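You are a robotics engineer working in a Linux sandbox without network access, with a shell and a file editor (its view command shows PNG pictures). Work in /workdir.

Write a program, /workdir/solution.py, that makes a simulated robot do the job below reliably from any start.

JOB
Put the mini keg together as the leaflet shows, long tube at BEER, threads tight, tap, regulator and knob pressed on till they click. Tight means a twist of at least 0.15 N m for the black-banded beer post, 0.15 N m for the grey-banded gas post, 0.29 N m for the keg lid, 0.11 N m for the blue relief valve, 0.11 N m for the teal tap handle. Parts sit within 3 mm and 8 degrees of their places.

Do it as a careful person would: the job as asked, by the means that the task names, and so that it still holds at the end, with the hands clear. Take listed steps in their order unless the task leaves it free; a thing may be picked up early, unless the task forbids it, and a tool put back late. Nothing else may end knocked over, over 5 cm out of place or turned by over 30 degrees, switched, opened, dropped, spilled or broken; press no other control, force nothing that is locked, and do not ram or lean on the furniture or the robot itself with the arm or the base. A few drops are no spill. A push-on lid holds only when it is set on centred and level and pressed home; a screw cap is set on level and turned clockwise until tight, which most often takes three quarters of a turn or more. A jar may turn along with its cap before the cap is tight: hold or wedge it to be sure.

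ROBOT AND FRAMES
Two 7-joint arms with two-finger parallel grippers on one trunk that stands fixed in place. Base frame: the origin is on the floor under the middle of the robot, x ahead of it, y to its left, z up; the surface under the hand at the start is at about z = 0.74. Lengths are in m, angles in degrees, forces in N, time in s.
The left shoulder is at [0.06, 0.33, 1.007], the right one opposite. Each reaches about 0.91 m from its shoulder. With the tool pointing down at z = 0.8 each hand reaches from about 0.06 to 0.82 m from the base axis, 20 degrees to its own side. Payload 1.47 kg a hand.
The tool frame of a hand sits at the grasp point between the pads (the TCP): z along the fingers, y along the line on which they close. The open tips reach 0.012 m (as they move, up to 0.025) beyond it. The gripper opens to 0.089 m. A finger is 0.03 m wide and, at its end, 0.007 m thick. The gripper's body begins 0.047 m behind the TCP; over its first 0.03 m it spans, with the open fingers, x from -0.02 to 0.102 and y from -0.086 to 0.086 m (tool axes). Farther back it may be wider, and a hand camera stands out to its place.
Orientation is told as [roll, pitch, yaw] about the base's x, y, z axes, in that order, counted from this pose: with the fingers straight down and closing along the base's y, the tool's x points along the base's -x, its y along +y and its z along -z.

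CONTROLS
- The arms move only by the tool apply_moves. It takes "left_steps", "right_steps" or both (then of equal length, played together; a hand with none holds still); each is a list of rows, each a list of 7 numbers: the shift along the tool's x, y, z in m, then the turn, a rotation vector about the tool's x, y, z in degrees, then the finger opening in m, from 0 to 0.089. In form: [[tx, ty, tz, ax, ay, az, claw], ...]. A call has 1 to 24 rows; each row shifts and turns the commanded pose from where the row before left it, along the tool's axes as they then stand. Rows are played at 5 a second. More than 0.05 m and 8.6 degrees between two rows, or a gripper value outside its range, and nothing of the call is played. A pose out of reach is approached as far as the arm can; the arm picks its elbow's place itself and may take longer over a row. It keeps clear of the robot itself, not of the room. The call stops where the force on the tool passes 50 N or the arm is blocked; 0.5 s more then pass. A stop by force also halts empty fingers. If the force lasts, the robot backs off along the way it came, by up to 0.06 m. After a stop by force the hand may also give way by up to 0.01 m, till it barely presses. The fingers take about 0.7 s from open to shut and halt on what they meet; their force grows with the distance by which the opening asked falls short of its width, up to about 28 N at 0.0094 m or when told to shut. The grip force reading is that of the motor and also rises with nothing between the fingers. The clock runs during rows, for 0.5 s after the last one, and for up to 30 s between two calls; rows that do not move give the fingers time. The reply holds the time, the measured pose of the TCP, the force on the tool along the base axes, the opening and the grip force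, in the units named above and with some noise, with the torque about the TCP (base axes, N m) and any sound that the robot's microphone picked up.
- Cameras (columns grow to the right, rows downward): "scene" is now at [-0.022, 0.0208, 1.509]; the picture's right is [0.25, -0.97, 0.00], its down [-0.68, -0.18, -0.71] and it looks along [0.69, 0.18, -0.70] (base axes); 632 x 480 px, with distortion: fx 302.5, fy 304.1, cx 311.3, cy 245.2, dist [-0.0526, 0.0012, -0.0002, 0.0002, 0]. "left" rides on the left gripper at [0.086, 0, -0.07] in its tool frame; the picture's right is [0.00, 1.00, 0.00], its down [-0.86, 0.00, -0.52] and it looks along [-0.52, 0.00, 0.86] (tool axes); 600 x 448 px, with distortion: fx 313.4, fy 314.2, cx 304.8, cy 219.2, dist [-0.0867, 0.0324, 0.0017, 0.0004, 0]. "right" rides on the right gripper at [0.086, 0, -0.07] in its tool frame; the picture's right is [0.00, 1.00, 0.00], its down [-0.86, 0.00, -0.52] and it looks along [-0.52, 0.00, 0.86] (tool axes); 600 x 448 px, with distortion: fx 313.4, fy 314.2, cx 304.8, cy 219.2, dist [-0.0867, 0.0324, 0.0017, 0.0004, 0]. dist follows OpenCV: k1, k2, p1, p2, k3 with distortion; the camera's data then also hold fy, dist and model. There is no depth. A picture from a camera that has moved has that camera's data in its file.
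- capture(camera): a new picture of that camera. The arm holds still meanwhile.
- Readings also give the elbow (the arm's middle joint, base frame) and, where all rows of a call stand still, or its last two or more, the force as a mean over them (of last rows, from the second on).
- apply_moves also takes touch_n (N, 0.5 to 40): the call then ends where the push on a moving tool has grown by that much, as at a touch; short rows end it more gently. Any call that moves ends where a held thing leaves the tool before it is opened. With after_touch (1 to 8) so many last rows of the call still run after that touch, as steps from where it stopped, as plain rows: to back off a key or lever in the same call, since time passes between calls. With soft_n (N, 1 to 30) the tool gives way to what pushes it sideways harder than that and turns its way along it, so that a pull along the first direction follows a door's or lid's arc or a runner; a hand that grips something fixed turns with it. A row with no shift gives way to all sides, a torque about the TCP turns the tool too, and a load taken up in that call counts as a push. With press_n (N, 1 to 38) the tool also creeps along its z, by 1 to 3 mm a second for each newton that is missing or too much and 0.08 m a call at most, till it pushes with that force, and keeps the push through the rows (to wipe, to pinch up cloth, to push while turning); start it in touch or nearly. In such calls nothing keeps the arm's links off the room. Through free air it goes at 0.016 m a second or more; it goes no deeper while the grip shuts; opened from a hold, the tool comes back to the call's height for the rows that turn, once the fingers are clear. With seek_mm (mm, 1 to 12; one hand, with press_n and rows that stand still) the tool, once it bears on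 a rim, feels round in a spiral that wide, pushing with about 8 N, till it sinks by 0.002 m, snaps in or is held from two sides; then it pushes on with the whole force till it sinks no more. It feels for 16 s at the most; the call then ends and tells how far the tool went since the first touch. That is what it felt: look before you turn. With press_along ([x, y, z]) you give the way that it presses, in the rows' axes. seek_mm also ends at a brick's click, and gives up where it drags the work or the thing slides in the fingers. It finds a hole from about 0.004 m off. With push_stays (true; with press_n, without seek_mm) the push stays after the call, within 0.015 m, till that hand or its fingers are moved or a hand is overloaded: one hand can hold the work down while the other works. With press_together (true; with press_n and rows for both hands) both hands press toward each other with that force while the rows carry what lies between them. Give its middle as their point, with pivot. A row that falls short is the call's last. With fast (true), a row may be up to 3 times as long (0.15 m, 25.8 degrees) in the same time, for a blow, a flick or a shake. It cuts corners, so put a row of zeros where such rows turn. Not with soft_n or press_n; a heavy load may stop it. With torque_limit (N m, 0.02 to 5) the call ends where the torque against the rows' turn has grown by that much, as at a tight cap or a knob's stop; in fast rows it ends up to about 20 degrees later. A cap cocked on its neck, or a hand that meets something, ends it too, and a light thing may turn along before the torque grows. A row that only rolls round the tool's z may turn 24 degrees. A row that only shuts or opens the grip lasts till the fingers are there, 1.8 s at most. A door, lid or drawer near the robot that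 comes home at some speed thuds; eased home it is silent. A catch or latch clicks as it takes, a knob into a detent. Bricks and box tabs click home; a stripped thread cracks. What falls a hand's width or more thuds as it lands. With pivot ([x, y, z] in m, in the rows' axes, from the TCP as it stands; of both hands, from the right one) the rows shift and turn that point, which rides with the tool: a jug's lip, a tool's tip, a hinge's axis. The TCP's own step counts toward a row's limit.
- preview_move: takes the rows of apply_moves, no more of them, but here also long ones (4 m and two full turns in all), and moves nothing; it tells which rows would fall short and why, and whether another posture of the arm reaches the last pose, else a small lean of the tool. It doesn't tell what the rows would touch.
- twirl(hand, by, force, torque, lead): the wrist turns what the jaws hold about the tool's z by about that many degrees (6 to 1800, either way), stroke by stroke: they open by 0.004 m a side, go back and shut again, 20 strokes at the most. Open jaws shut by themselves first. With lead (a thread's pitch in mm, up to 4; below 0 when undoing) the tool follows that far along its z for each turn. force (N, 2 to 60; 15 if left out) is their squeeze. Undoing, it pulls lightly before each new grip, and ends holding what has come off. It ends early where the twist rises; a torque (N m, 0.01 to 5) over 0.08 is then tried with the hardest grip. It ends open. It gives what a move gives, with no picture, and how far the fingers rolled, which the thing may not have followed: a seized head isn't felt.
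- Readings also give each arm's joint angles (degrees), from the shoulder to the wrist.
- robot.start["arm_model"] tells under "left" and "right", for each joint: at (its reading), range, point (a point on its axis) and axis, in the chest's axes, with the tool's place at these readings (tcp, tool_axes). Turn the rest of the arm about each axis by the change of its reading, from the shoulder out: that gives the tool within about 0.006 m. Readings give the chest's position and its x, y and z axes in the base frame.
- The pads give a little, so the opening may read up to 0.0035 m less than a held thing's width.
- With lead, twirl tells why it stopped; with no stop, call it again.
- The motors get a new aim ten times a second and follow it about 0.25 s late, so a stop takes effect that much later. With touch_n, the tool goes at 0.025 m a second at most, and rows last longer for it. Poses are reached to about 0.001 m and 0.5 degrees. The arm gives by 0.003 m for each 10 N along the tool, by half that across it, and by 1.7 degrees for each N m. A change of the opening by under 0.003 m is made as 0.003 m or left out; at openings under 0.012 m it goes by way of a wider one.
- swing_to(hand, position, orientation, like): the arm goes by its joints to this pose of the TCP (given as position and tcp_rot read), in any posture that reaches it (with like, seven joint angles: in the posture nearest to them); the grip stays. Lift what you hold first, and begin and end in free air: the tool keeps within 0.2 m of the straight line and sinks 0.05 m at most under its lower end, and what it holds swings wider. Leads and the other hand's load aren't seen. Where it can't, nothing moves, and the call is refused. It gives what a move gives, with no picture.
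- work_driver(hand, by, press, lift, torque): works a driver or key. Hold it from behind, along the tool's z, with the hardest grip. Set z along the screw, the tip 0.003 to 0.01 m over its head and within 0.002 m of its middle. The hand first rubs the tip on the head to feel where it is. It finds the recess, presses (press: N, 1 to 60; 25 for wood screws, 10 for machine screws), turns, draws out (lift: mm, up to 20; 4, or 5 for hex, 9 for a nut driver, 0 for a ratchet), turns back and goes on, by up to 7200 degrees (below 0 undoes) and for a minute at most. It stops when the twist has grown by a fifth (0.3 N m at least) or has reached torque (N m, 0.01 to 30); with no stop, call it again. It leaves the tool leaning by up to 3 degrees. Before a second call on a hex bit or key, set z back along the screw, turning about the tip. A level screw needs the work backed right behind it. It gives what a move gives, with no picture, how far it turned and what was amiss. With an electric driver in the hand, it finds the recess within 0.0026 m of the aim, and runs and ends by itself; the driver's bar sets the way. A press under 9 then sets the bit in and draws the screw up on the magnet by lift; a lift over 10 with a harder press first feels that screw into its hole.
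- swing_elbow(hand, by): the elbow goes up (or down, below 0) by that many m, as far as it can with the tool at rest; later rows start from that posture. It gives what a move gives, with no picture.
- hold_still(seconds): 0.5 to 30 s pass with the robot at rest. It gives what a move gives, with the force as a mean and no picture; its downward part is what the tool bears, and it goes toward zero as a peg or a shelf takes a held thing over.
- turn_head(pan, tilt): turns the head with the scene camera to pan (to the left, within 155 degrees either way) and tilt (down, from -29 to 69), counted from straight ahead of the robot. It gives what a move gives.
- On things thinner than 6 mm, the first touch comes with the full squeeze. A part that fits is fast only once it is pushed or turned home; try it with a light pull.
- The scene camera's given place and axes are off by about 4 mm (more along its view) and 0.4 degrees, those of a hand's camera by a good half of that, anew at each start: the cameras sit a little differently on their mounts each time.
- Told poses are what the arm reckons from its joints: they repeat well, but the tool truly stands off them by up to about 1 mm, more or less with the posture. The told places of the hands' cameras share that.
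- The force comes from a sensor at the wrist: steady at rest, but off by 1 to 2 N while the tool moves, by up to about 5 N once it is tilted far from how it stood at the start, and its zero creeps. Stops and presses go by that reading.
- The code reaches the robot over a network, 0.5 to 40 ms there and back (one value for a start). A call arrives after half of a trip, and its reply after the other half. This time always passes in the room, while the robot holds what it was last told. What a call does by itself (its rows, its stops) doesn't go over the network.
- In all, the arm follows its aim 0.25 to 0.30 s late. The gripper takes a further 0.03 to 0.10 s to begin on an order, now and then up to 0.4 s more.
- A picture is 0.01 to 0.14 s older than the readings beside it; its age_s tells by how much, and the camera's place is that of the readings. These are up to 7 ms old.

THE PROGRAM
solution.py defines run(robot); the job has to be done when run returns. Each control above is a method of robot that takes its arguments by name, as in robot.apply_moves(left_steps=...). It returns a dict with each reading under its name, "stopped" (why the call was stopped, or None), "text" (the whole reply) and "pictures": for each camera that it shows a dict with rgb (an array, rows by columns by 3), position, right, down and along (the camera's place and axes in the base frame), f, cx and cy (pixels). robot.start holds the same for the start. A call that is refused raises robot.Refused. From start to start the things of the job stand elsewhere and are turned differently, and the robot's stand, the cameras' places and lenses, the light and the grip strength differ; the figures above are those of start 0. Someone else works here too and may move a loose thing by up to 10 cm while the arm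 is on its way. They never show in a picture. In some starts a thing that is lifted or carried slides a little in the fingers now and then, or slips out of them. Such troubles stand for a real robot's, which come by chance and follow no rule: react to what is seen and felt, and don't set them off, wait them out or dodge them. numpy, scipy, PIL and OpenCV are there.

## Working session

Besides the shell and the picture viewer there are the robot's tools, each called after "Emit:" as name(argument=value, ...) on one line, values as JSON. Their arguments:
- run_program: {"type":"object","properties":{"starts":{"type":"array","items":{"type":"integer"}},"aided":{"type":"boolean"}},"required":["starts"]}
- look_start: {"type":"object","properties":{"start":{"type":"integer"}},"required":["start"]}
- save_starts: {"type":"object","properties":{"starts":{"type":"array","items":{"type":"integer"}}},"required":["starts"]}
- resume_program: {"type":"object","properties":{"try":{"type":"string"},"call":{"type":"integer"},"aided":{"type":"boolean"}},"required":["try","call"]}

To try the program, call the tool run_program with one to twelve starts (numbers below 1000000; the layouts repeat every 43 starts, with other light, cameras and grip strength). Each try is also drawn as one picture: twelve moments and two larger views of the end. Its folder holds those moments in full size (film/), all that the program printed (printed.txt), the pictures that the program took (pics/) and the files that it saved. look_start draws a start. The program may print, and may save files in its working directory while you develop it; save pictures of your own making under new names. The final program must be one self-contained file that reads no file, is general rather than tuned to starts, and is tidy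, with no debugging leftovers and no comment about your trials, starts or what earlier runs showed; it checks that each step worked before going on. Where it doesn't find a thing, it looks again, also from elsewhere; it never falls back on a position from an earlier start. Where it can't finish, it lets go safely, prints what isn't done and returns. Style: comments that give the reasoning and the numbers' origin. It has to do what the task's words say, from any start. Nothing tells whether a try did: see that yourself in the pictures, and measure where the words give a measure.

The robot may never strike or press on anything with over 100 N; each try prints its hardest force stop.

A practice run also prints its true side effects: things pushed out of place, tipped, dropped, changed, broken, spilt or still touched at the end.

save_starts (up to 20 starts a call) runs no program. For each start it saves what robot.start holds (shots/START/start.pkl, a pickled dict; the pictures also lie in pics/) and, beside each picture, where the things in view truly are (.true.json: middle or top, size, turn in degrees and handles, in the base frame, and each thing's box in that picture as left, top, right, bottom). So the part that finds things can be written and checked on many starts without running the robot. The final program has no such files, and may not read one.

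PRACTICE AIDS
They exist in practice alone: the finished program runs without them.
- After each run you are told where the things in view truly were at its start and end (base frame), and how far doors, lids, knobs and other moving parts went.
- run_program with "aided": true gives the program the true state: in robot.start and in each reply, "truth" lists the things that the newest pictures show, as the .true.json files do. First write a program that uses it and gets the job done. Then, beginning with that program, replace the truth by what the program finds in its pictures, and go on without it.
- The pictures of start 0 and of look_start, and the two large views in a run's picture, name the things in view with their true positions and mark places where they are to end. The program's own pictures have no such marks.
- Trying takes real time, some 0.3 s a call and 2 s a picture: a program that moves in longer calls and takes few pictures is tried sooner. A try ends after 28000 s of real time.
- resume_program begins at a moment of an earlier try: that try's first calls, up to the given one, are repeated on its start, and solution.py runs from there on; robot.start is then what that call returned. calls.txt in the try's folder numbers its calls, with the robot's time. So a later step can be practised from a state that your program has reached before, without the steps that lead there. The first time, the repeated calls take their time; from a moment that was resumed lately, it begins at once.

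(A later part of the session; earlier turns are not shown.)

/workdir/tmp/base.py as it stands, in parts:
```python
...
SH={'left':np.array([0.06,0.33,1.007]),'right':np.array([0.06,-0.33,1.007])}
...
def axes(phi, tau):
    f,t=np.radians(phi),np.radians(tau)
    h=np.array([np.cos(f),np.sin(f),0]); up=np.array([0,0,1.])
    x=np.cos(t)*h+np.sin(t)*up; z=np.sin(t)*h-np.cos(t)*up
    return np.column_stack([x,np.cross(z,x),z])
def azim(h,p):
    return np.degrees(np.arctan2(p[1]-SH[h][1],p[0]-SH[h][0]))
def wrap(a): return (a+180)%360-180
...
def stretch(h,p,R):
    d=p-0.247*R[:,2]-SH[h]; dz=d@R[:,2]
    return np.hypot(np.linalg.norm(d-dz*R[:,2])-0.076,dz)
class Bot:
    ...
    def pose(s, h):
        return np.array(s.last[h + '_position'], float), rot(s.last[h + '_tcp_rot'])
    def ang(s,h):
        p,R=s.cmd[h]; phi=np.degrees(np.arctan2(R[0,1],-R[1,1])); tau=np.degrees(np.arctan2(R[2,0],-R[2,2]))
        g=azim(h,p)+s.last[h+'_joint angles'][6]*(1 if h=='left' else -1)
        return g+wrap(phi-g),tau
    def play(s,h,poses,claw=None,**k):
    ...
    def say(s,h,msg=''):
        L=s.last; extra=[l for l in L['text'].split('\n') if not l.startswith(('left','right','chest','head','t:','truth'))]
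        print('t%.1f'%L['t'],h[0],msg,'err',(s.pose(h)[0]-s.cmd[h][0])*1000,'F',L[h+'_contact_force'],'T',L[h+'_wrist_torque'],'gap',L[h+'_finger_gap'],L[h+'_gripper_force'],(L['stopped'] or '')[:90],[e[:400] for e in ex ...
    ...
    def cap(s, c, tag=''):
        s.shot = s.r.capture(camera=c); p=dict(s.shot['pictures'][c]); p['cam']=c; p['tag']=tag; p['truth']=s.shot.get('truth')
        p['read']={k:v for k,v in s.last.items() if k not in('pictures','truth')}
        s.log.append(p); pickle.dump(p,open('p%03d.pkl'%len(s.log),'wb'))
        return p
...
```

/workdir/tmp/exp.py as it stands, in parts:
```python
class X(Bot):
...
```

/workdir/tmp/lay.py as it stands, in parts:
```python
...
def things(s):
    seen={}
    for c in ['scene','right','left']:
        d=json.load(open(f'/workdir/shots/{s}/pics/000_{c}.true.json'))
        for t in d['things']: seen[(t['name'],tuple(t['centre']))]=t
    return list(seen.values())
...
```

Emit:
resume_program(try="011_start14", call=205, aided=true)

```text
start 14: the program ran to its end; ended at 703 s after 108 calls; force stops 0; side effects: none; picture: runs/014_start14/film.png
truly, at the start (base frame, m): long dip tube middle [0.587, 0.328, 0.82], turned -83.0 degrees; poppet middle [0.598, 0.232, 0.772], turned -83.0 degrees; short dip tube middle [0.692, 0.116, 0.759], turned -83.0 degrees; poppet middle [0.604, 0.185, 0.772], turned -83.0 degrees; lid gasket middle [0.341, 0.116, 0.743], turned -62.0 degrees; black-banded beer post middle [0.717, 0.289, 0.76], turned -95.0 degrees; black beer tap middle [0.637, -0.17, 0.772], turned 125.0 degrees; grey-banded gas post middle [0.479, 0.225, 0.76], turned -138.0 degrees; grey gas regulator middle [0.671, -0.253, 0.772], turned -4.0 degrees; keg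 lid middle [0.588, -0.285, 0.749], turned -3.0 degrees; blue relief valve middle [0.401, -0.086, 0.75], turned 3.0 degrees; teal tap handle middle [0.521, -0.216, 0.767], turned -141.0 degrees; yellow pressure knob middle [0.411, -0.217, 0.747], turned 26.0 degrees; valve rest middle [0.52, -0.27, 0.745], turned -90.0 degrees; mini keg middle [0.55, 0.0, 0.843], turned -90.0 degrees; worn washer middle [0.41, -0.5, 0.744], turned -90.0 degrees
truly, at the end (base frame, m): poppet middle [0.55, -0.067, 0.921], turned -64.0 degrees; lid gasket middle [0.549, 0.0, 0.903], turned -66.0 degrees; black-banded beer post middle [0.55, -0.068, 0.92], turned -11.0 degrees; black beer tap middle [0.637, -0.17, 0.772], turned 125.0 degrees; grey-banded gas post middle [0.55, 0.068, 0.92], turned 130.0 degrees; grey gas regulator middle [0.671, -0.253, 0.772], turned -4.0 degrees; keg lid middle [0.55, 0.0, 0.915], turned -56.0 degrees; blue relief valve middle [0.55, 0.0, 0.929], turned -32.0 degrees; teal tap handle middle [0.521, -0.216, 0.767], turned -141.0 degrees; yellow pressure knob middle [0.411, -0.217, 0.747], turned 26.0 degrees; mini keg middle [0.55, 0.0, 0.843], turned -90.0 degrees; blue gas hose middle [0.395, 0.509, 0.744]; leaflet middle [0.861, 0.025, 0.973], turned -92.0 degrees; blue hose plug middle [0.361, 0.599, 0.748], turned 0.0 degrees; red gas hose middle [0.51, 0.509, 0.744]; blue hose plug middle [0.429, 0.599, 0.748], turned 0.0 degrees

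   truth black-banded beer post [0.55, -0.068, 0.92] -11.0 0 [0.9, 0.94] {}
   truth mini keg [0.55, 0.0, 0.843] -90.0 0 [0.74, 0.947] {}
t657.4 r grip 0.040 err [0. 0. 0.] F [0.4, -0.3, 0.4] T [0.05, 0.05, 0.0] gap 0.0404 0.1  
   truth black-banded beer post [0.55, -0.068, 0.92] -11.0 0 [0.9, 0.94] {}
t667.1 r grip 0.000 err [-0.2 -0.4  1. ] F [0.0, -0.2, 0.5] T [0.13, 0.1, 0.04] gap 0.0571 23.6  
   truth keg lid [0.55, 0.0, 0.915] 16.0 0 [0.906, 0.924] {}
keg lid 6 yaw -156.1 Tz 0.01 F [0.2, 0.0, 0.3] 0.0571 []
keg lid 12 yaw -161.9 Tz -0.05 F [0.4, 0.0, 0.4] 0.0571 []
keg lid 18 yaw -168.2 Tz 0.04 F [0.1, 0.7, 0.7] 0.0571 []
keg lid 24 yaw -174.1 Tz 0.04 F [0.5, 0.7, 0.0] 0.0571 []
keg lid 30 yaw -179.9 Tz 0.01 F [-0.3, 0.2, 0.8] 0.0571 []
keg lid 36 yaw 173.8 Tz -0.04 F [0.4, 0.2, 0.4] 0.0571 []
   truth keg lid [0.55, 0.0, 0.915] -20.0 0 [0.906, 0.924] {}
   truth mini keg [0.55, 0.0, 0.843] -90.0 0 [0.74, 0.947] {}
keg lid 42 yaw 168.0 Tz -0.03 F [0.4, -0.2, 0.4] 0.0571 []
keg lid 48 yaw 161.9 Tz -0.06 F [-0.6, -0.7, 1.2] 0.0571 []
keg lid 54 yaw 155.9 Tz 0.0 F [1.0, 0.8, -0.1] 0.0571 []
keg lid 60 yaw 150.0 Tz 0.08 F [2.2, 3.1, 0.2] 0.0571 []
keg lid 66 yaw 144.5 Tz 0.18 F [1.1, 3.2, 0.4] 0.0569 []
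keg lid 72 yaw 138.8 Tz 0.39 F [2.3, 3.7, 0.5] 0.0569 []
   truth keg lid [0.55, 0.0, 0.915] -52.0 0 [0.906, 0.924] {}
   truth mini keg [0.55, 0.0, 0.843] -90.0 0 [0.74, 0.947] {}
keg lid 78 yaw 133.2 Tz 0.58 F [3.1, 3.4, 0.0] 0.0571 []
keg lid 84 yaw 126.6 Tz 0.42 F [2.6, 2.1, 0.3] 0.058 []
keg lid 90 yaw 120.3 Tz 0.19 F [3.0, 1.7, 0.7] 0.0576 []
keg lid 96 yaw 114.2 Tz 0.03 F [2.5, 1.6, 1.5] 0.0569 []
keg lid 102 yaw 108.8 Tz 0.48 F [2.2, 2.3, 0.1] 0.0576 []
keg lid 108 yaw 102.6 Tz 0.38 F [2.0, 1.0, 0.4] 0.058 []
   truth keg lid [0.55, 0.0, 0.915] -55.0 0 [0.906, 0.924] {}
   truth mini keg [0.55, 0.0, 0.843] -90.0 0 [0.74, 0.947] {}
keg lid 114 yaw 96.5 Tz 0.37 F [4.1, 1.9, 0.3] 0.058 []
keg lid 120 yaw 90.5 Tz 0.27 F [1.7, 0.6, 0.3] 0.0576 []
keg lid 126 yaw 84.8 Tz 0.46 F [0.7, 0.6, 0.3] 0.0576 []
keg lid 132 yaw 78.5 Tz 0.25 F [1.0, 0.3, 0.4] 0.058 []
keg lid 138 yaw 72.5 Tz 0.24 F [-0.2, -0.2, 1.0] 0.0576 []
keg lid 144 yaw 67.2 Tz 0.54 F [0.6, 0.0, 0.1] 0.0576 []
   truth keg lid [0.55, 0.0, 0.915] -56.0 0 [0.906, 0.924] {}
   truth mini keg [0.55, 0.0, 0.843] -90.0 0 [0.74, 0.947] {}
t701.5 r grip 0.075 err [-0.1 -0.2  0. ] F [0.5, 0.1, 0.4] T [0.0, 0.06, -0.01] gap 0.0751 0.1  
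   truth keg lid [0.55, 0.0, 0.915] -56.0 0 [0.906, 0.924] {}
```

```bash
cd /workdir; cut -c1-200 runs/014_start14/printed.txt; python3 - <<'EOF'
import sys; sys.path.insert(0,'tmp')
from lay import things
print(sorted((tuple(t['centre'][:2]),s) for s in range(32) for t in things(s) if t['name']=='mini keg'))
EOF
```

```text
t578.9 r grip 0.000 err [-0.1 -0.5 -0.1] F [-0.6, -2.6, 0.5] T [-0.02, 0.01, -0.02] gap 0.0208 23.7  
   truth blue relief valve [0.55, 0.0, 0.93] -176.0 0 [0.919, 0.94] {}
blue relief valve 6 yaw -155.9 Tz 0.01 F [-0.6, -2.6, 0.7] 0.0208 []
blue relief valve 12 yaw -161.7 Tz 0.01 F [-0.6, -3.0, 0.5] 0.0208 []
blue relief valve 18 yaw -167.9 Tz 0.01 F [-0.5, -3.2, 0.4] 0.0208 []
blue relief valve 24 yaw -173.7 Tz 0.02 F [-0.7, -2.9, 0.3] 0.0208 []
blue relief valve 30 yaw -179.7 Tz 0.04 F [-0.9, -3.3, 0.3] 0.0208 []
blue relief valve 36 yaw 174.1 Tz 0.03 F [-0.9, -2.8, 0.6] 0.0208 []
   truth blue relief valve [0.55, 0.0, 0.93] 148.0 0 [0.919, 0.94] {}
   truth mini keg [0.55, 0.0, 0.843] -90.0 0 [0.74, 0.947] {}
blue relief valve 42 yaw 168.3 Tz 0.03 F [-0.9, -3.2, 0.0] 0.0208 []
blue relief valve 48 yaw 162.1 Tz 0.04 F [-0.7, -3.1, 0.2] 0.0208 []
blue relief valve 54 yaw 156.4 Tz 0.03 F [-1.1, -2.9, 0.3] 0.0208 []
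blue relief valve 60 yaw 150.3 Tz 0.04 F [-1.0, -3.1, 0.5] 0.0208 []
blue relief valve 66 yaw 144.1 Tz 0.03 F [-0.8, -3.1, 0.2] 0.0208 []
blue relief valve 72 yaw 138.1 Tz 0.03 F [-0.9, -3.0, 0.3] 0.0208 []
   truth blue relief valve [0.55, 0.0, 0.929] 112.0 0 [0.919, 0.94] {}
   truth mini keg [0.55, 0.0, 0.843] -90.0 0 [0.74, 0.947] {}
blue relief valve 78 yaw 132.0 Tz 0.03 F [-0.8, -3.3, 0.3] 0.0208 []
blue relief valve 84 yaw 126.3 Tz 0.04 F [-0.8, -2.9, 0.5] 0.0208 []
blue relief valve 90 yaw 119.9 Tz 0.04 F [0.2, -1.0, 0.4] 0.0208 []
blue relief valve 96 yaw 114.2 Tz 0.02 F [0.4, -1.1, 0.3] 0.0208 []
blue relief valve 102 yaw 108.1 Tz 0.02 F [0.3, 0.3, 0.1] 0.0208 []
blue relief valve 108 yaw 102.4 Tz 0.04 F [0.5, -0.2, 0.5] 0.0208 []
   truth blue relief valve [0.55, 0.0, 0.929] 76.0 0 [0.919, 0.94] {}
   truth mini keg [0.55, 0.0, 0.843] -90.0 0 [0.74, 0.947] {}
blue relief valve 114 yaw 96.1 Tz 0.02 F [0.2, -0.2, 0.2] 0.0208 []
blue relief valve 120 yaw 90.4 Tz 0.02 F [0.3, -0.1, 0.1] 0.0208 []
blue relief valve 126 yaw 84.2 Tz 0.02 F [0.3, -0.1, 0.3] 0.0208 []
blue relief valve 132 yaw 78.3 Tz 0.03 F [0.2, -0.2, 0.5] 0.0208 []
blue relief valve 138 yaw 72.2 Tz 0.02 F [0.2, 0.0, 0.4] 0.0208 []
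blue relief valve 144 yaw 66.2 Tz 0.03 F [0.5, -0.3, 0.5] 0.0208 []
   truth blue relief valve [0.55, 0.0, 0.929] 40.0 0 [0.919, 0.94] {}
   truth mini keg [0.55, 0.0, 0.843] -90.0 0 [0.74, 0.947] {}
t613.4 r grip 0.040 err [0.  0.1 0. ] F [0.3, -0.1, 0.3] T [0.02, 0.03, -0.01] gap 0.0396 0.1  
   truth blue relief valve [0.55, 0.0, 0.929] 40.0 0 [0.919, 0.94] {}
t623.2 r grip 0.000 err [-0.8 -0.8 -0.1] F [1.1, -1.2, 0.4] T [-0.07, 0.03, 0.01] gap 0.0192 24.0  
   truth black-banded beer post [0.55, -0.068, 0.92] -11.0 0 [0.9, 0.94] {}
black-banded beer post 6 yaw -155.8 Tz 0.16 F [0.8, -0.7, 0.2] 0.0196 []
black-banded beer post 12 yaw -161.9 Tz 0.1 F [0.2, -0.4, 0.3] 0.0196 []
black-banded beer post 18 yaw -167.8 Tz 0.06 F [0.4, -0.1, 0.3] 0.0196 []
black-banded beer post 24 yaw -174.0 Tz 0.07 F [0.2, 0.0, 0.2] 0.0192 []
black-banded beer post 30 yaw -179.6 Tz 0.18 F [0.1, 0.0, 0.4] 0.0192 []
black-banded beer post 36 yaw 174.0 Tz 0.16 F [0.1, 0.2, 0.0] 0.0196 []
   truth black-banded beer post [0.55, -0.068, 0.92] -11.0 0 [0.9, 0.94] {}
   truth mini keg [0.55, 0.0, 0.843] -90.0 0 [0.74, 0.947] {}
black-banded beer post 42 yaw 168.2 Tz 0.12 F [0.4, -0.1, 0.5] 0.0196 []
black-banded beer post 48 yaw 162.3 Tz 0.06 F [0.5, 0.4, 0.3] 0.0196 []
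black-banded beer post 54 yaw 156.2 Tz 0.06 F [0.0, 0.0, 0.1] 0.0192 []
black-banded beer post 60 yaw 150.2 Tz 0.18 F [0.2, -0.3, 0.2] 0.0192 []
black-banded beer post 66 yaw 144.4 Tz 0.14 F [0.5, 0.1, 0.1] 0.0196 []
black-banded beer post 72 yaw 138.3 Tz 0.11 F [0.2, 0.1, 0.3] 0.0196 []
   truth black-banded beer post [0.55, -0.068, 0.92] -11.0 0 [0.9, 0.94] {}
   truth mini keg [0.55, 0.0, 0.843] -90.0 0 [0.74, 0.947] {}
black-banded beer post 78 yaw 131.9 Tz 0.07 F [1.3, 2.3, 0.5] 0.0192 []
black-banded beer post 84 yaw 125.8 Tz 0.05 F [0.6, -0.1, 0.4] 0.0192 []
black-banded beer post 90 yaw 120.3 Tz 0.19 F [0.0, 0.2, 0.4] 0.0192 []
black-banded beer post 96 yaw 114.3 Tz 0.17 F [0.3, -0.1, 0.2] 0.0196 []
black-banded beer post 102 yaw 108.0 Tz 0.07 F [0.3, -0.2, 0.4] 0.0196 []
black-banded beer post 108 yaw 102.2 Tz 0.05 F [0.0, 0.1, 0.5] 0.0196 []
   truth black-banded beer post [0.55, -0.068, 0.92] -11.0 0 [0.9, 0.94] {}
   truth mini keg [0.55, 0.0, 0.843] -90.0 0 [0.74, 0.947] {}
black-banded beer post 114 yaw 96.1 Tz 0.07 F [0.3, 0.0, 0.6] 0.0192 []
black-banded beer post 120 yaw 90.2 Tz 0.19 F [0.1, -0.3, 0.2] 0.0192 []
black-banded beer post 126 yaw 84.2 Tz 0.17 F [0.3, -0.2, 0.3] 0.0196 []
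black-banded beer post 132 yaw 78.2 Tz 0.09 F [0.6, -0.3, 0.3] 0.0196 []
black-banded beer post 138 yaw 71.9 Tz 0.07 F [0.2, -0.3, 0.3] 0.0196 []
black-banded beer post 144 yaw 65.9 Tz 0.07 F [0.2, 0.1, 0.6] 0.0192 []
   truth black-banded beer post [0.55, -0.068, 0.92] -11.0 0 [0.9, 0.94] {}
   truth mini keg [0.55, 0.0, 0.843] -90.0 0 [0.74, 0.947] {}
t657.4 r grip 0.040 err [0. 0. 0.] F [0.4, -0.3, 0.4] T [0.05, 0.05, 0.0] gap 0.0404 0.1  
   truth black-banded beer post [0.55, -0.068, 0.92] -11.0 0 [0.9, 0.94] {}
t667.1 r grip 0.000 err [-0.2 -0.4  1. ] F [0.0, -0.2, 0.5] T [0.13, 0.1, 0.04] gap 0.0571 23.6  
   truth keg lid [0.55, 0.0, 0.915] 16.0 0 [0.906, 0.924] {}
keg lid 6 yaw -156.1 Tz 0.01 F [0.2, 0.0, 0.3] 0.0571 []
keg lid 12 yaw -161.9 Tz -0.05 F [0.4, 0.0, 0.4] 0.0571 []
keg lid 18 yaw -168.2 Tz 0.04 F [0.1, 0.7, 0.7] 0.0571 []
keg lid 24 yaw -174.1 Tz 0.04 F [0.5, 0.7, 0.0] 0.0571 []
keg lid 30 yaw -179.9 Tz 0.01 F [-0.3, 0.2, 0.8] 0.0571 []
keg lid 36 yaw 173.8 Tz -0.04 F [0.4, 0.2, 0.4] 0.0571 []
   truth keg lid [0.55, 0.0, 0.915] -20.0 0 [0.906, 0.924] {}
   truth mini keg [0.55, 0.0, 0.843] -90.0 0 [0.74, 0.947] {}
keg lid 42 yaw 168.0 Tz -0.03 F [0.4, -0.2, 0.4] 0.0571 []
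keg lid 48 yaw 161.9 Tz -0.06 F [-0.6, -0.7, 1.2] 0.0571 []
keg lid 54 yaw 155.9 Tz 0.0 F [1.0, 0.8, -0.1] 0.0571 []
keg lid 60 yaw 150.0 Tz 0.08 F [2.2, 3.1, 0.2] 0.0571 []
keg lid 66 yaw 144.5 Tz 0.18 F [1.1, 3.2, 0.4] 0.0569 []
keg lid 72 yaw 138.8 Tz 0.39 F [2.3, 3.7, 0.5] 0.0569 []
   truth keg lid [0.55, 0.0, 0.915] -52.0 0 [0.906, 0.924] {}
   truth mini keg [0.55, 0.0, 0.843] -90.0 0 [0.74, 0.947] {}
keg lid 78 yaw 133.2 Tz 0.58 F [3.1, 3.4, 0.0] 0.0571 []
keg lid 84 yaw 126.6 Tz 0.42 F [2.6, 2.1, 0.3] 0.058 []
keg lid 90 yaw 120.3 Tz 0.19 F [3.0, 1.7, 0.7] 0.0576 []
keg lid 96 yaw 114.2 Tz 0.03 F [2.5, 1.6, 1.5] 0.0569 []
keg lid 102 yaw 108.8 Tz 0.48 F [2.2, 2.3, 0.1] 0.0576 []
keg lid 108 yaw 102.6 Tz 0.38 F [2.0, 1.0, 0.4] 0.058 []
   truth keg lid [0.55, 0.0, 0.915] -55.0 0 [0.906, 0.924] {}
   truth mini keg [0.55, 0.0, 0.843] -90.0 0 [0.74, 0.947] {}
keg lid 114 yaw 96.5 Tz 0.37 F [4.1, 1.9, 0.3] 0.058 []
keg lid 120 yaw 90.5 Tz 0.27 F [1.7, 0.6, 0.3] 0.0576 []
keg lid 126 yaw 84.8 Tz 0.46 F [0.7, 0.6, 0.3] 0.0576 []
keg lid 132 yaw 78.5 Tz 0.25 F [1.0, 0.3, 0.4] 0.058 []
keg lid 138 yaw 72.5 Tz 0.24 F [-0.2, -0.2, 1.0] 0.0576 []
keg lid 144 yaw 67.2 Tz 0.54 F [0.6, 0.0, 0.1] 0.0576 []
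   truth keg lid [0.55, 0.0, 0.915] -56.0 0 [0.906, 0.924] {}
   truth mini keg [0.55, 0.0, 0.843] -90.0 0 [0.74, 0.947] {}
t701.5 r grip 0.075 err [-0.1 -0.2  0. ] F [0.5, 0.1, 0.4] T [0.0, 0.06, -0.01] gap 0.0751 0.1  
   truth keg lid [0.55, 0.0, 0.915] -56.0 0 [0.906, 0.924] {}
[((0.55, -0.1), 19), ((0.55, -0.1), 28), ((0.55, -0.05), 5), ((0.55, -0.05), 18), ((0.55, 0.0), 4), ((0.55, 0.0), 6), ((0.55, 0.0), 7), ((0.55, 0.0), 12), ((0.55, 0.0), 14), ((0.55, 0.0), 20), ((0.55, 0.0), 23), ((0.55, 0.0), 24), ((0.55, 0.0), 25), ((0.55, 0.0), 27), ((0.55, 0.05), 3), ((0.55, 0.05), 10), ((0.55, 0.05), 15), ((0.55, 0.05), 16), ((0.55, 0.05), 22), ((0.55, 0.1), 17), ((0.55, 0.1), 21), ((0.55, 0.1), 30), ((0.6, 0.0), 8), ((0.6, 0.05), 1), ((0.6, 0.05), 13), ((0.6, 0.1), 0), ((0.6, 0.1), 29), ((0.65, -0.05), 2), ((0.65, 0.0), 26), ((0.65, 0.1), 11)]
```

```bash
cd /workdir; python3 - <<'EOF'
import pickle,glob
for r in ('006','007','008','009','010'):
    print(r,[ (f[-7:-4],pickle.load(open(f,'rb'))['tag']) for f in sorted(glob.glob('runs/%s*/p[0-9]*.pkl'%r))])
EOF
python3 - <<'EOF'
import cv2,numpy as np
ims=[cv2.resize(cv2.imread(f'/workdir/shots/{s}/pics/000_right.png'),(300,224),interpolation=cv2.INTER_AREA) for s in range(30)]
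cv2.imwrite('/workdir/tmp/b.png',np.vstack([np.hstack(ims[i:i+5]) for i in range(0,30,5)]))
EOF
```

```text
006 [('001', 'keg'), ('002', 'keg'), ('003', 'keg'), ('004', 'keg'), ('005', 'keg'), ('006', 'keg'), ('007', 'keg'), ('008', 'side'), ('009', 'side'), ('010', 'keg'), ('011', 'keg'), ('012', 'keg'), ('013', 'keg'), ('014', 'keg'), ('015', 'keg'), ('016', 'keg'), ('017', 'side'), ('018', 'side'), ('019', 'grip'), ('020', 'grip'), ('021', 'grip'), ('022', 'grip'), ('023', 'closed'), ('024', '')]
007 [('001', 'keg'), ('002', 'keg'), ('003', 'keg'), ('004', 'keg'), ('005', 'keg'), ('006', 'keg'), ('007', 'long pre'), ('008', 'long held'), ('009', 'long side'), ('010', 'short pre'), ('011', 'short held'), ('012', 'short side'), ('013', 'short under'), ('014', 'poppet pre'), ('015', 'poppet held'), ('016', 'poppet side'), ('017', 'poppet under'), ('018', 'bpost pre'), ('019', 'bpost held'), ('020', 'bpost side'), ('021', 'bpost under'), ('022', 'gasket pre'), ('023', 'gasket held'), ('024', 'gasket side'), ('025', 'gasket under'), ('026', 'tap pre'), ('027', 'tap held'), ('028', 'tap side'), ('029', 'tap under'), ('030', 'reg pre'), ('031', 'reg held'), ('032', 'reg side'), ('033', 'reg under'), ('034', 'lid pre'), ('035', 'lid held'), ('036', 'lid side'), ('037', 'lid under'), ('038', 'valve pre'), ('039', 'valve held'), ('040', 'valve side'), ('041', 'valve under'), ('042', 'handle pre'), ('043', 'handle held'), ('044', 'handle side'), ('045', 'handle under'), ('046', 'knob pre'), ('047', 'knob held'), ('048', 'knob side'), ('049', 'knob under')]
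008 [('001', ''), ('002', 'short dip tube pre'), ('003', 'short dip tube lifted'), ('004', 'short dip tube held'), ('005', 'short dip tube side'), ('006', 'short dip tube under'), ('007', 'poppet pre'), ('008', 'poppet lifted'), ('009', 'poppet held'), ('010', 'poppet side'), ('011', 'poppet under'), ('012', 'grey-banded gas post pre'), ('013', 'grey-banded gas post lifted'), ('014', 'grey-banded gas post held'), ('015', 'grey-banded gas post side'), ('016', 'grey-banded gas post under'), ('017', 'lid gasket pre'), ('018', 'lid gasket lifted'), ('019', 'lid gasket held'), ('020', 'lid gasket side'), ('021', 'lid gasket under'), ('022', 'long dip tube pre'), ('023', 'long dip tube lifted'), ('024', 'long dip tube held'), ('025', 'long dip tube side'), ('026', 'black beer tap pre'), ('027', 'black beer tap lifted'), ('028', 'black beer tap held'), ('029', 'black beer tap side'), ('030', 'black beer tap under'), ('031', 'grey gas regulator pre'), ('032', 'grey gas regulator lifted'), ('033', 'grey gas regulator held'), ('034', 'grey gas regulator side'), ('035', 'grey gas regulator under'), ('036', 'keg lid pre'), ('037', 'keg lid lifted'), ('038', 'keg lid held'), ('039', 'keg lid side'), ('040', 'keg lid under'), ('041', 'blue relief valve pre'), ('042', 'blue relief valve lifted'), ('043', 'blue relief valve held'), ('044', 'blue relief valve side'), ('045', 'blue relief valve under'), ('046', 'teal tap handle pre'), ('047', 'teal tap handle lifted'), ('048', 'teal tap handle held'), ('049', 'teal tap handle side'), ('050', 'teal tap handle under'), ('051', 'yellow pressure knob pre'), ('052', 'yellow pressure knob lifted'), ('053', 'yellow pressure knob held'), ('054', 'yellow pressure knob side'), ('055', 'yellow pressure knob under')]
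009 [('001', 'long dip tube pre'), ('002', 'long dip tube gripped'), ('003', 'long dip tube lifted'), ('004', 'long dip tube over'), ('005', 'long dip tube in'), ('006', 'long dip tube left'), ('007', 'short dip tube pre'), ('008', 'short dip tube gripped'), ('009', 'short dip tube lifted'), ('010', 'short dip tube over'), ('011', 'short dip tube in'), ('012', 'short dip tube left'), ('013', 'poppet pre'), ('014', 'poppet gripped'), ('015', 'poppet lifted'), ('016', 'poppet over'), ('017', 'poppet in'), ('018', 'poppet left'), ('019', 'poppet pre'), ('020', 'poppet gripped'), ('021', 'poppet lifted'), ('022', 'poppet over'), ('023', 'poppet in'), ('024', 'poppet left'), ('025', 'grey-banded gas post pre'), ('026', 'grey-banded gas post gripped'), ('027', 'grey-banded gas post lifted'), ('028', 'grey-banded gas post over'), ('029', 'grey-banded gas post in'), ('030', 'tw'), ('031', 'tw')]
010 [('001', 'tw'), ('002', 'grey-banded gas post left'), ('003', 'black-banded beer post pre'), ('004', 'black-banded beer post gripped'), ('005', 'black-banded beer post lifted'), ('006', 'black-banded beer post over'), ('007', 'black-banded beer post in'), ('008', 'tw'), ('009', 'black-banded beer post left'), ('010', 'x'), ('011', 'g0.055'), ('012', 'gl0.055'), ('013', 'x'), ('014', 'g0.050'), ('015', 'gl0.050'), ('016', 'x'), ('017', 'g0.040'), ('018', 'gl0.040'), ('019', 'x'), ('020', 'g0.030'), ('021', 'gl0.030'), ('022', 'gwall'), ('023', 'gl wall')]
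```

View /workdir/tmp/b.png

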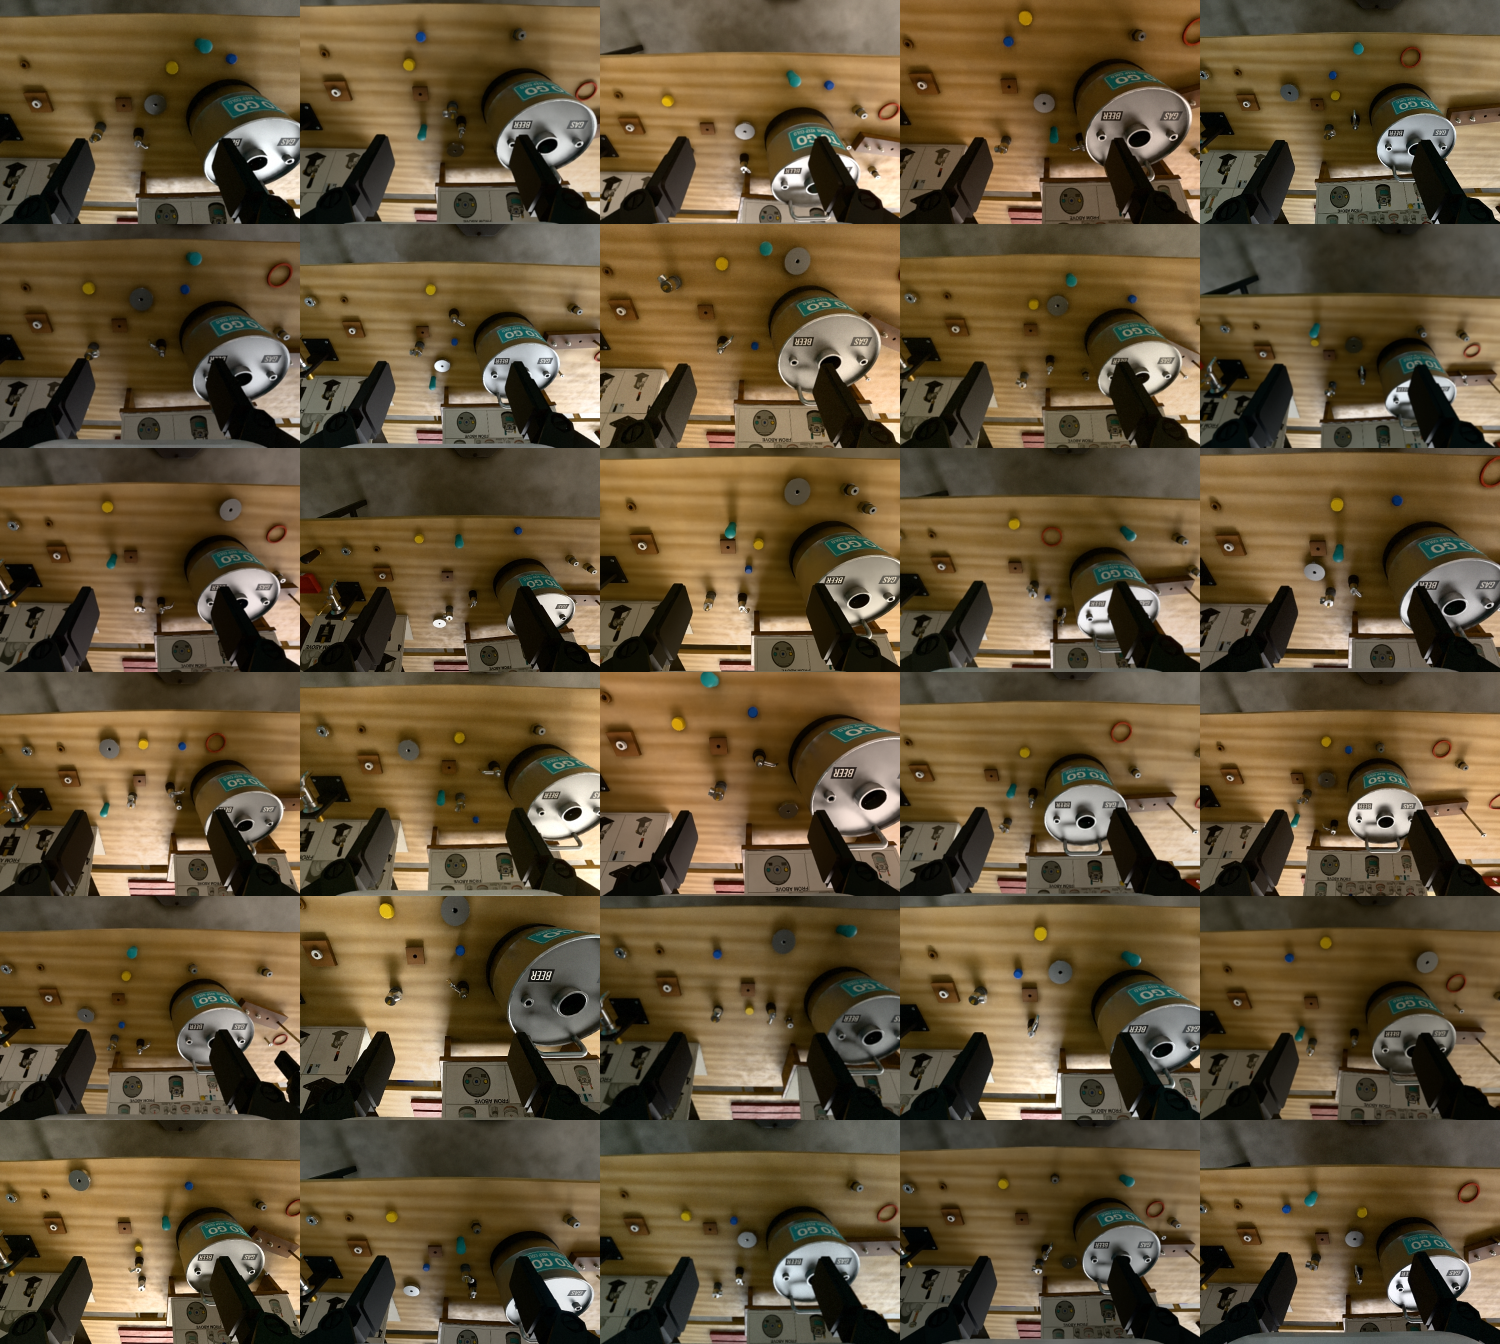

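```bash
cd /workdir; cat > tmp/run.py <<'EOF'
import time
def lookpose(h,target,phi,tau,height,aim=19):
    R=axes(phi,tau); d=R@np.array([-np.sin(np.radians(aim)),0,np.cos(np.radians(aim))])
    p=np.array(target)-d*height/-d[2]-R@np.array([0.086,0,-0.07])
    while stretch(h,p,R)>0.63:
        v=SH[h]-p; v[2]=0; p=p+0.005*v/np.linalg.norm(v)
    return p
def fast(b,h,p,phi,tau,claw=None,wait=2):
    p0=b.cmd[h][0]; f0,t0=b.ang(h); phi=azim(h,p)+wrap(phi-azim(h,p))
    n=int(max(1,np.ceil(np.linalg.norm(p-p0)/0.08),np.ceil(np.hypot(phi-f0,tau-t0)/20)))
    poses=[(p0+(p-p0)*u,axes(f0+(phi-f0)*u,t0+(tau-t0)*u)) for u in np.arange(1,n+1)/n]
    b.play(h,poses+poses[-1:]*wait,claw,fast=True); b.say(h,'n=%d %s %.0f %.0f q %s el %s'%(n,p,phi,tau,b.last[h+'_joint angles'],b.last[h+'_elbow']))
def run(robot):
    b=X(robot); t0=time.time()
    k=np.array([t for t in robot.start['truth'] if t['name']=='mini keg'][0]['centre']); k[2]=0.912
    pickle.dump({kk:v for kk,v in robot.start.items()},open('start.pkl','wb'))
    for h,s in (('right',-1),('left',1)):
        p=b.pose(h)[0]; fast(b,h,np.array([p[0],p[1],max(p[2],1.08)]),b.ang(h)[0],0,claw=0.0,wait=0)
        az=azim(h,k); 
        sg=np.sign(b.ang(h)[0]-azim(h,p))
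        for rel,tau,H in ((100*sg,0,0.2),(0,20,0.16),(-100*sg,0,0.2)):
            fast(b,h,lookpose(h,k,az+rel,tau,H),az+rel,tau); b.cap(h,'keg')
        for dx,dy in ((-0.11,0.12),(0.10,0.20),(0.10,0.38),(-0.11,0.36)):
            fast(b,h,lookpose(h,[k[0]+dx,k[1]+s*dy,0.74],0,20,0.36),0,20); b.cap(h,'table')
        fast(b,h,np.array([0.36,s*0.55,1.1]),0,0)
    b.last=robot.turn_head(pan=0,tilt=50); b.cap('scene','scene')
    print('real',time.time()-t0)
EOF
cat tmp/base.py tmp/exp.py tmp/run.py > solution.py
```

```text
(no output)
```

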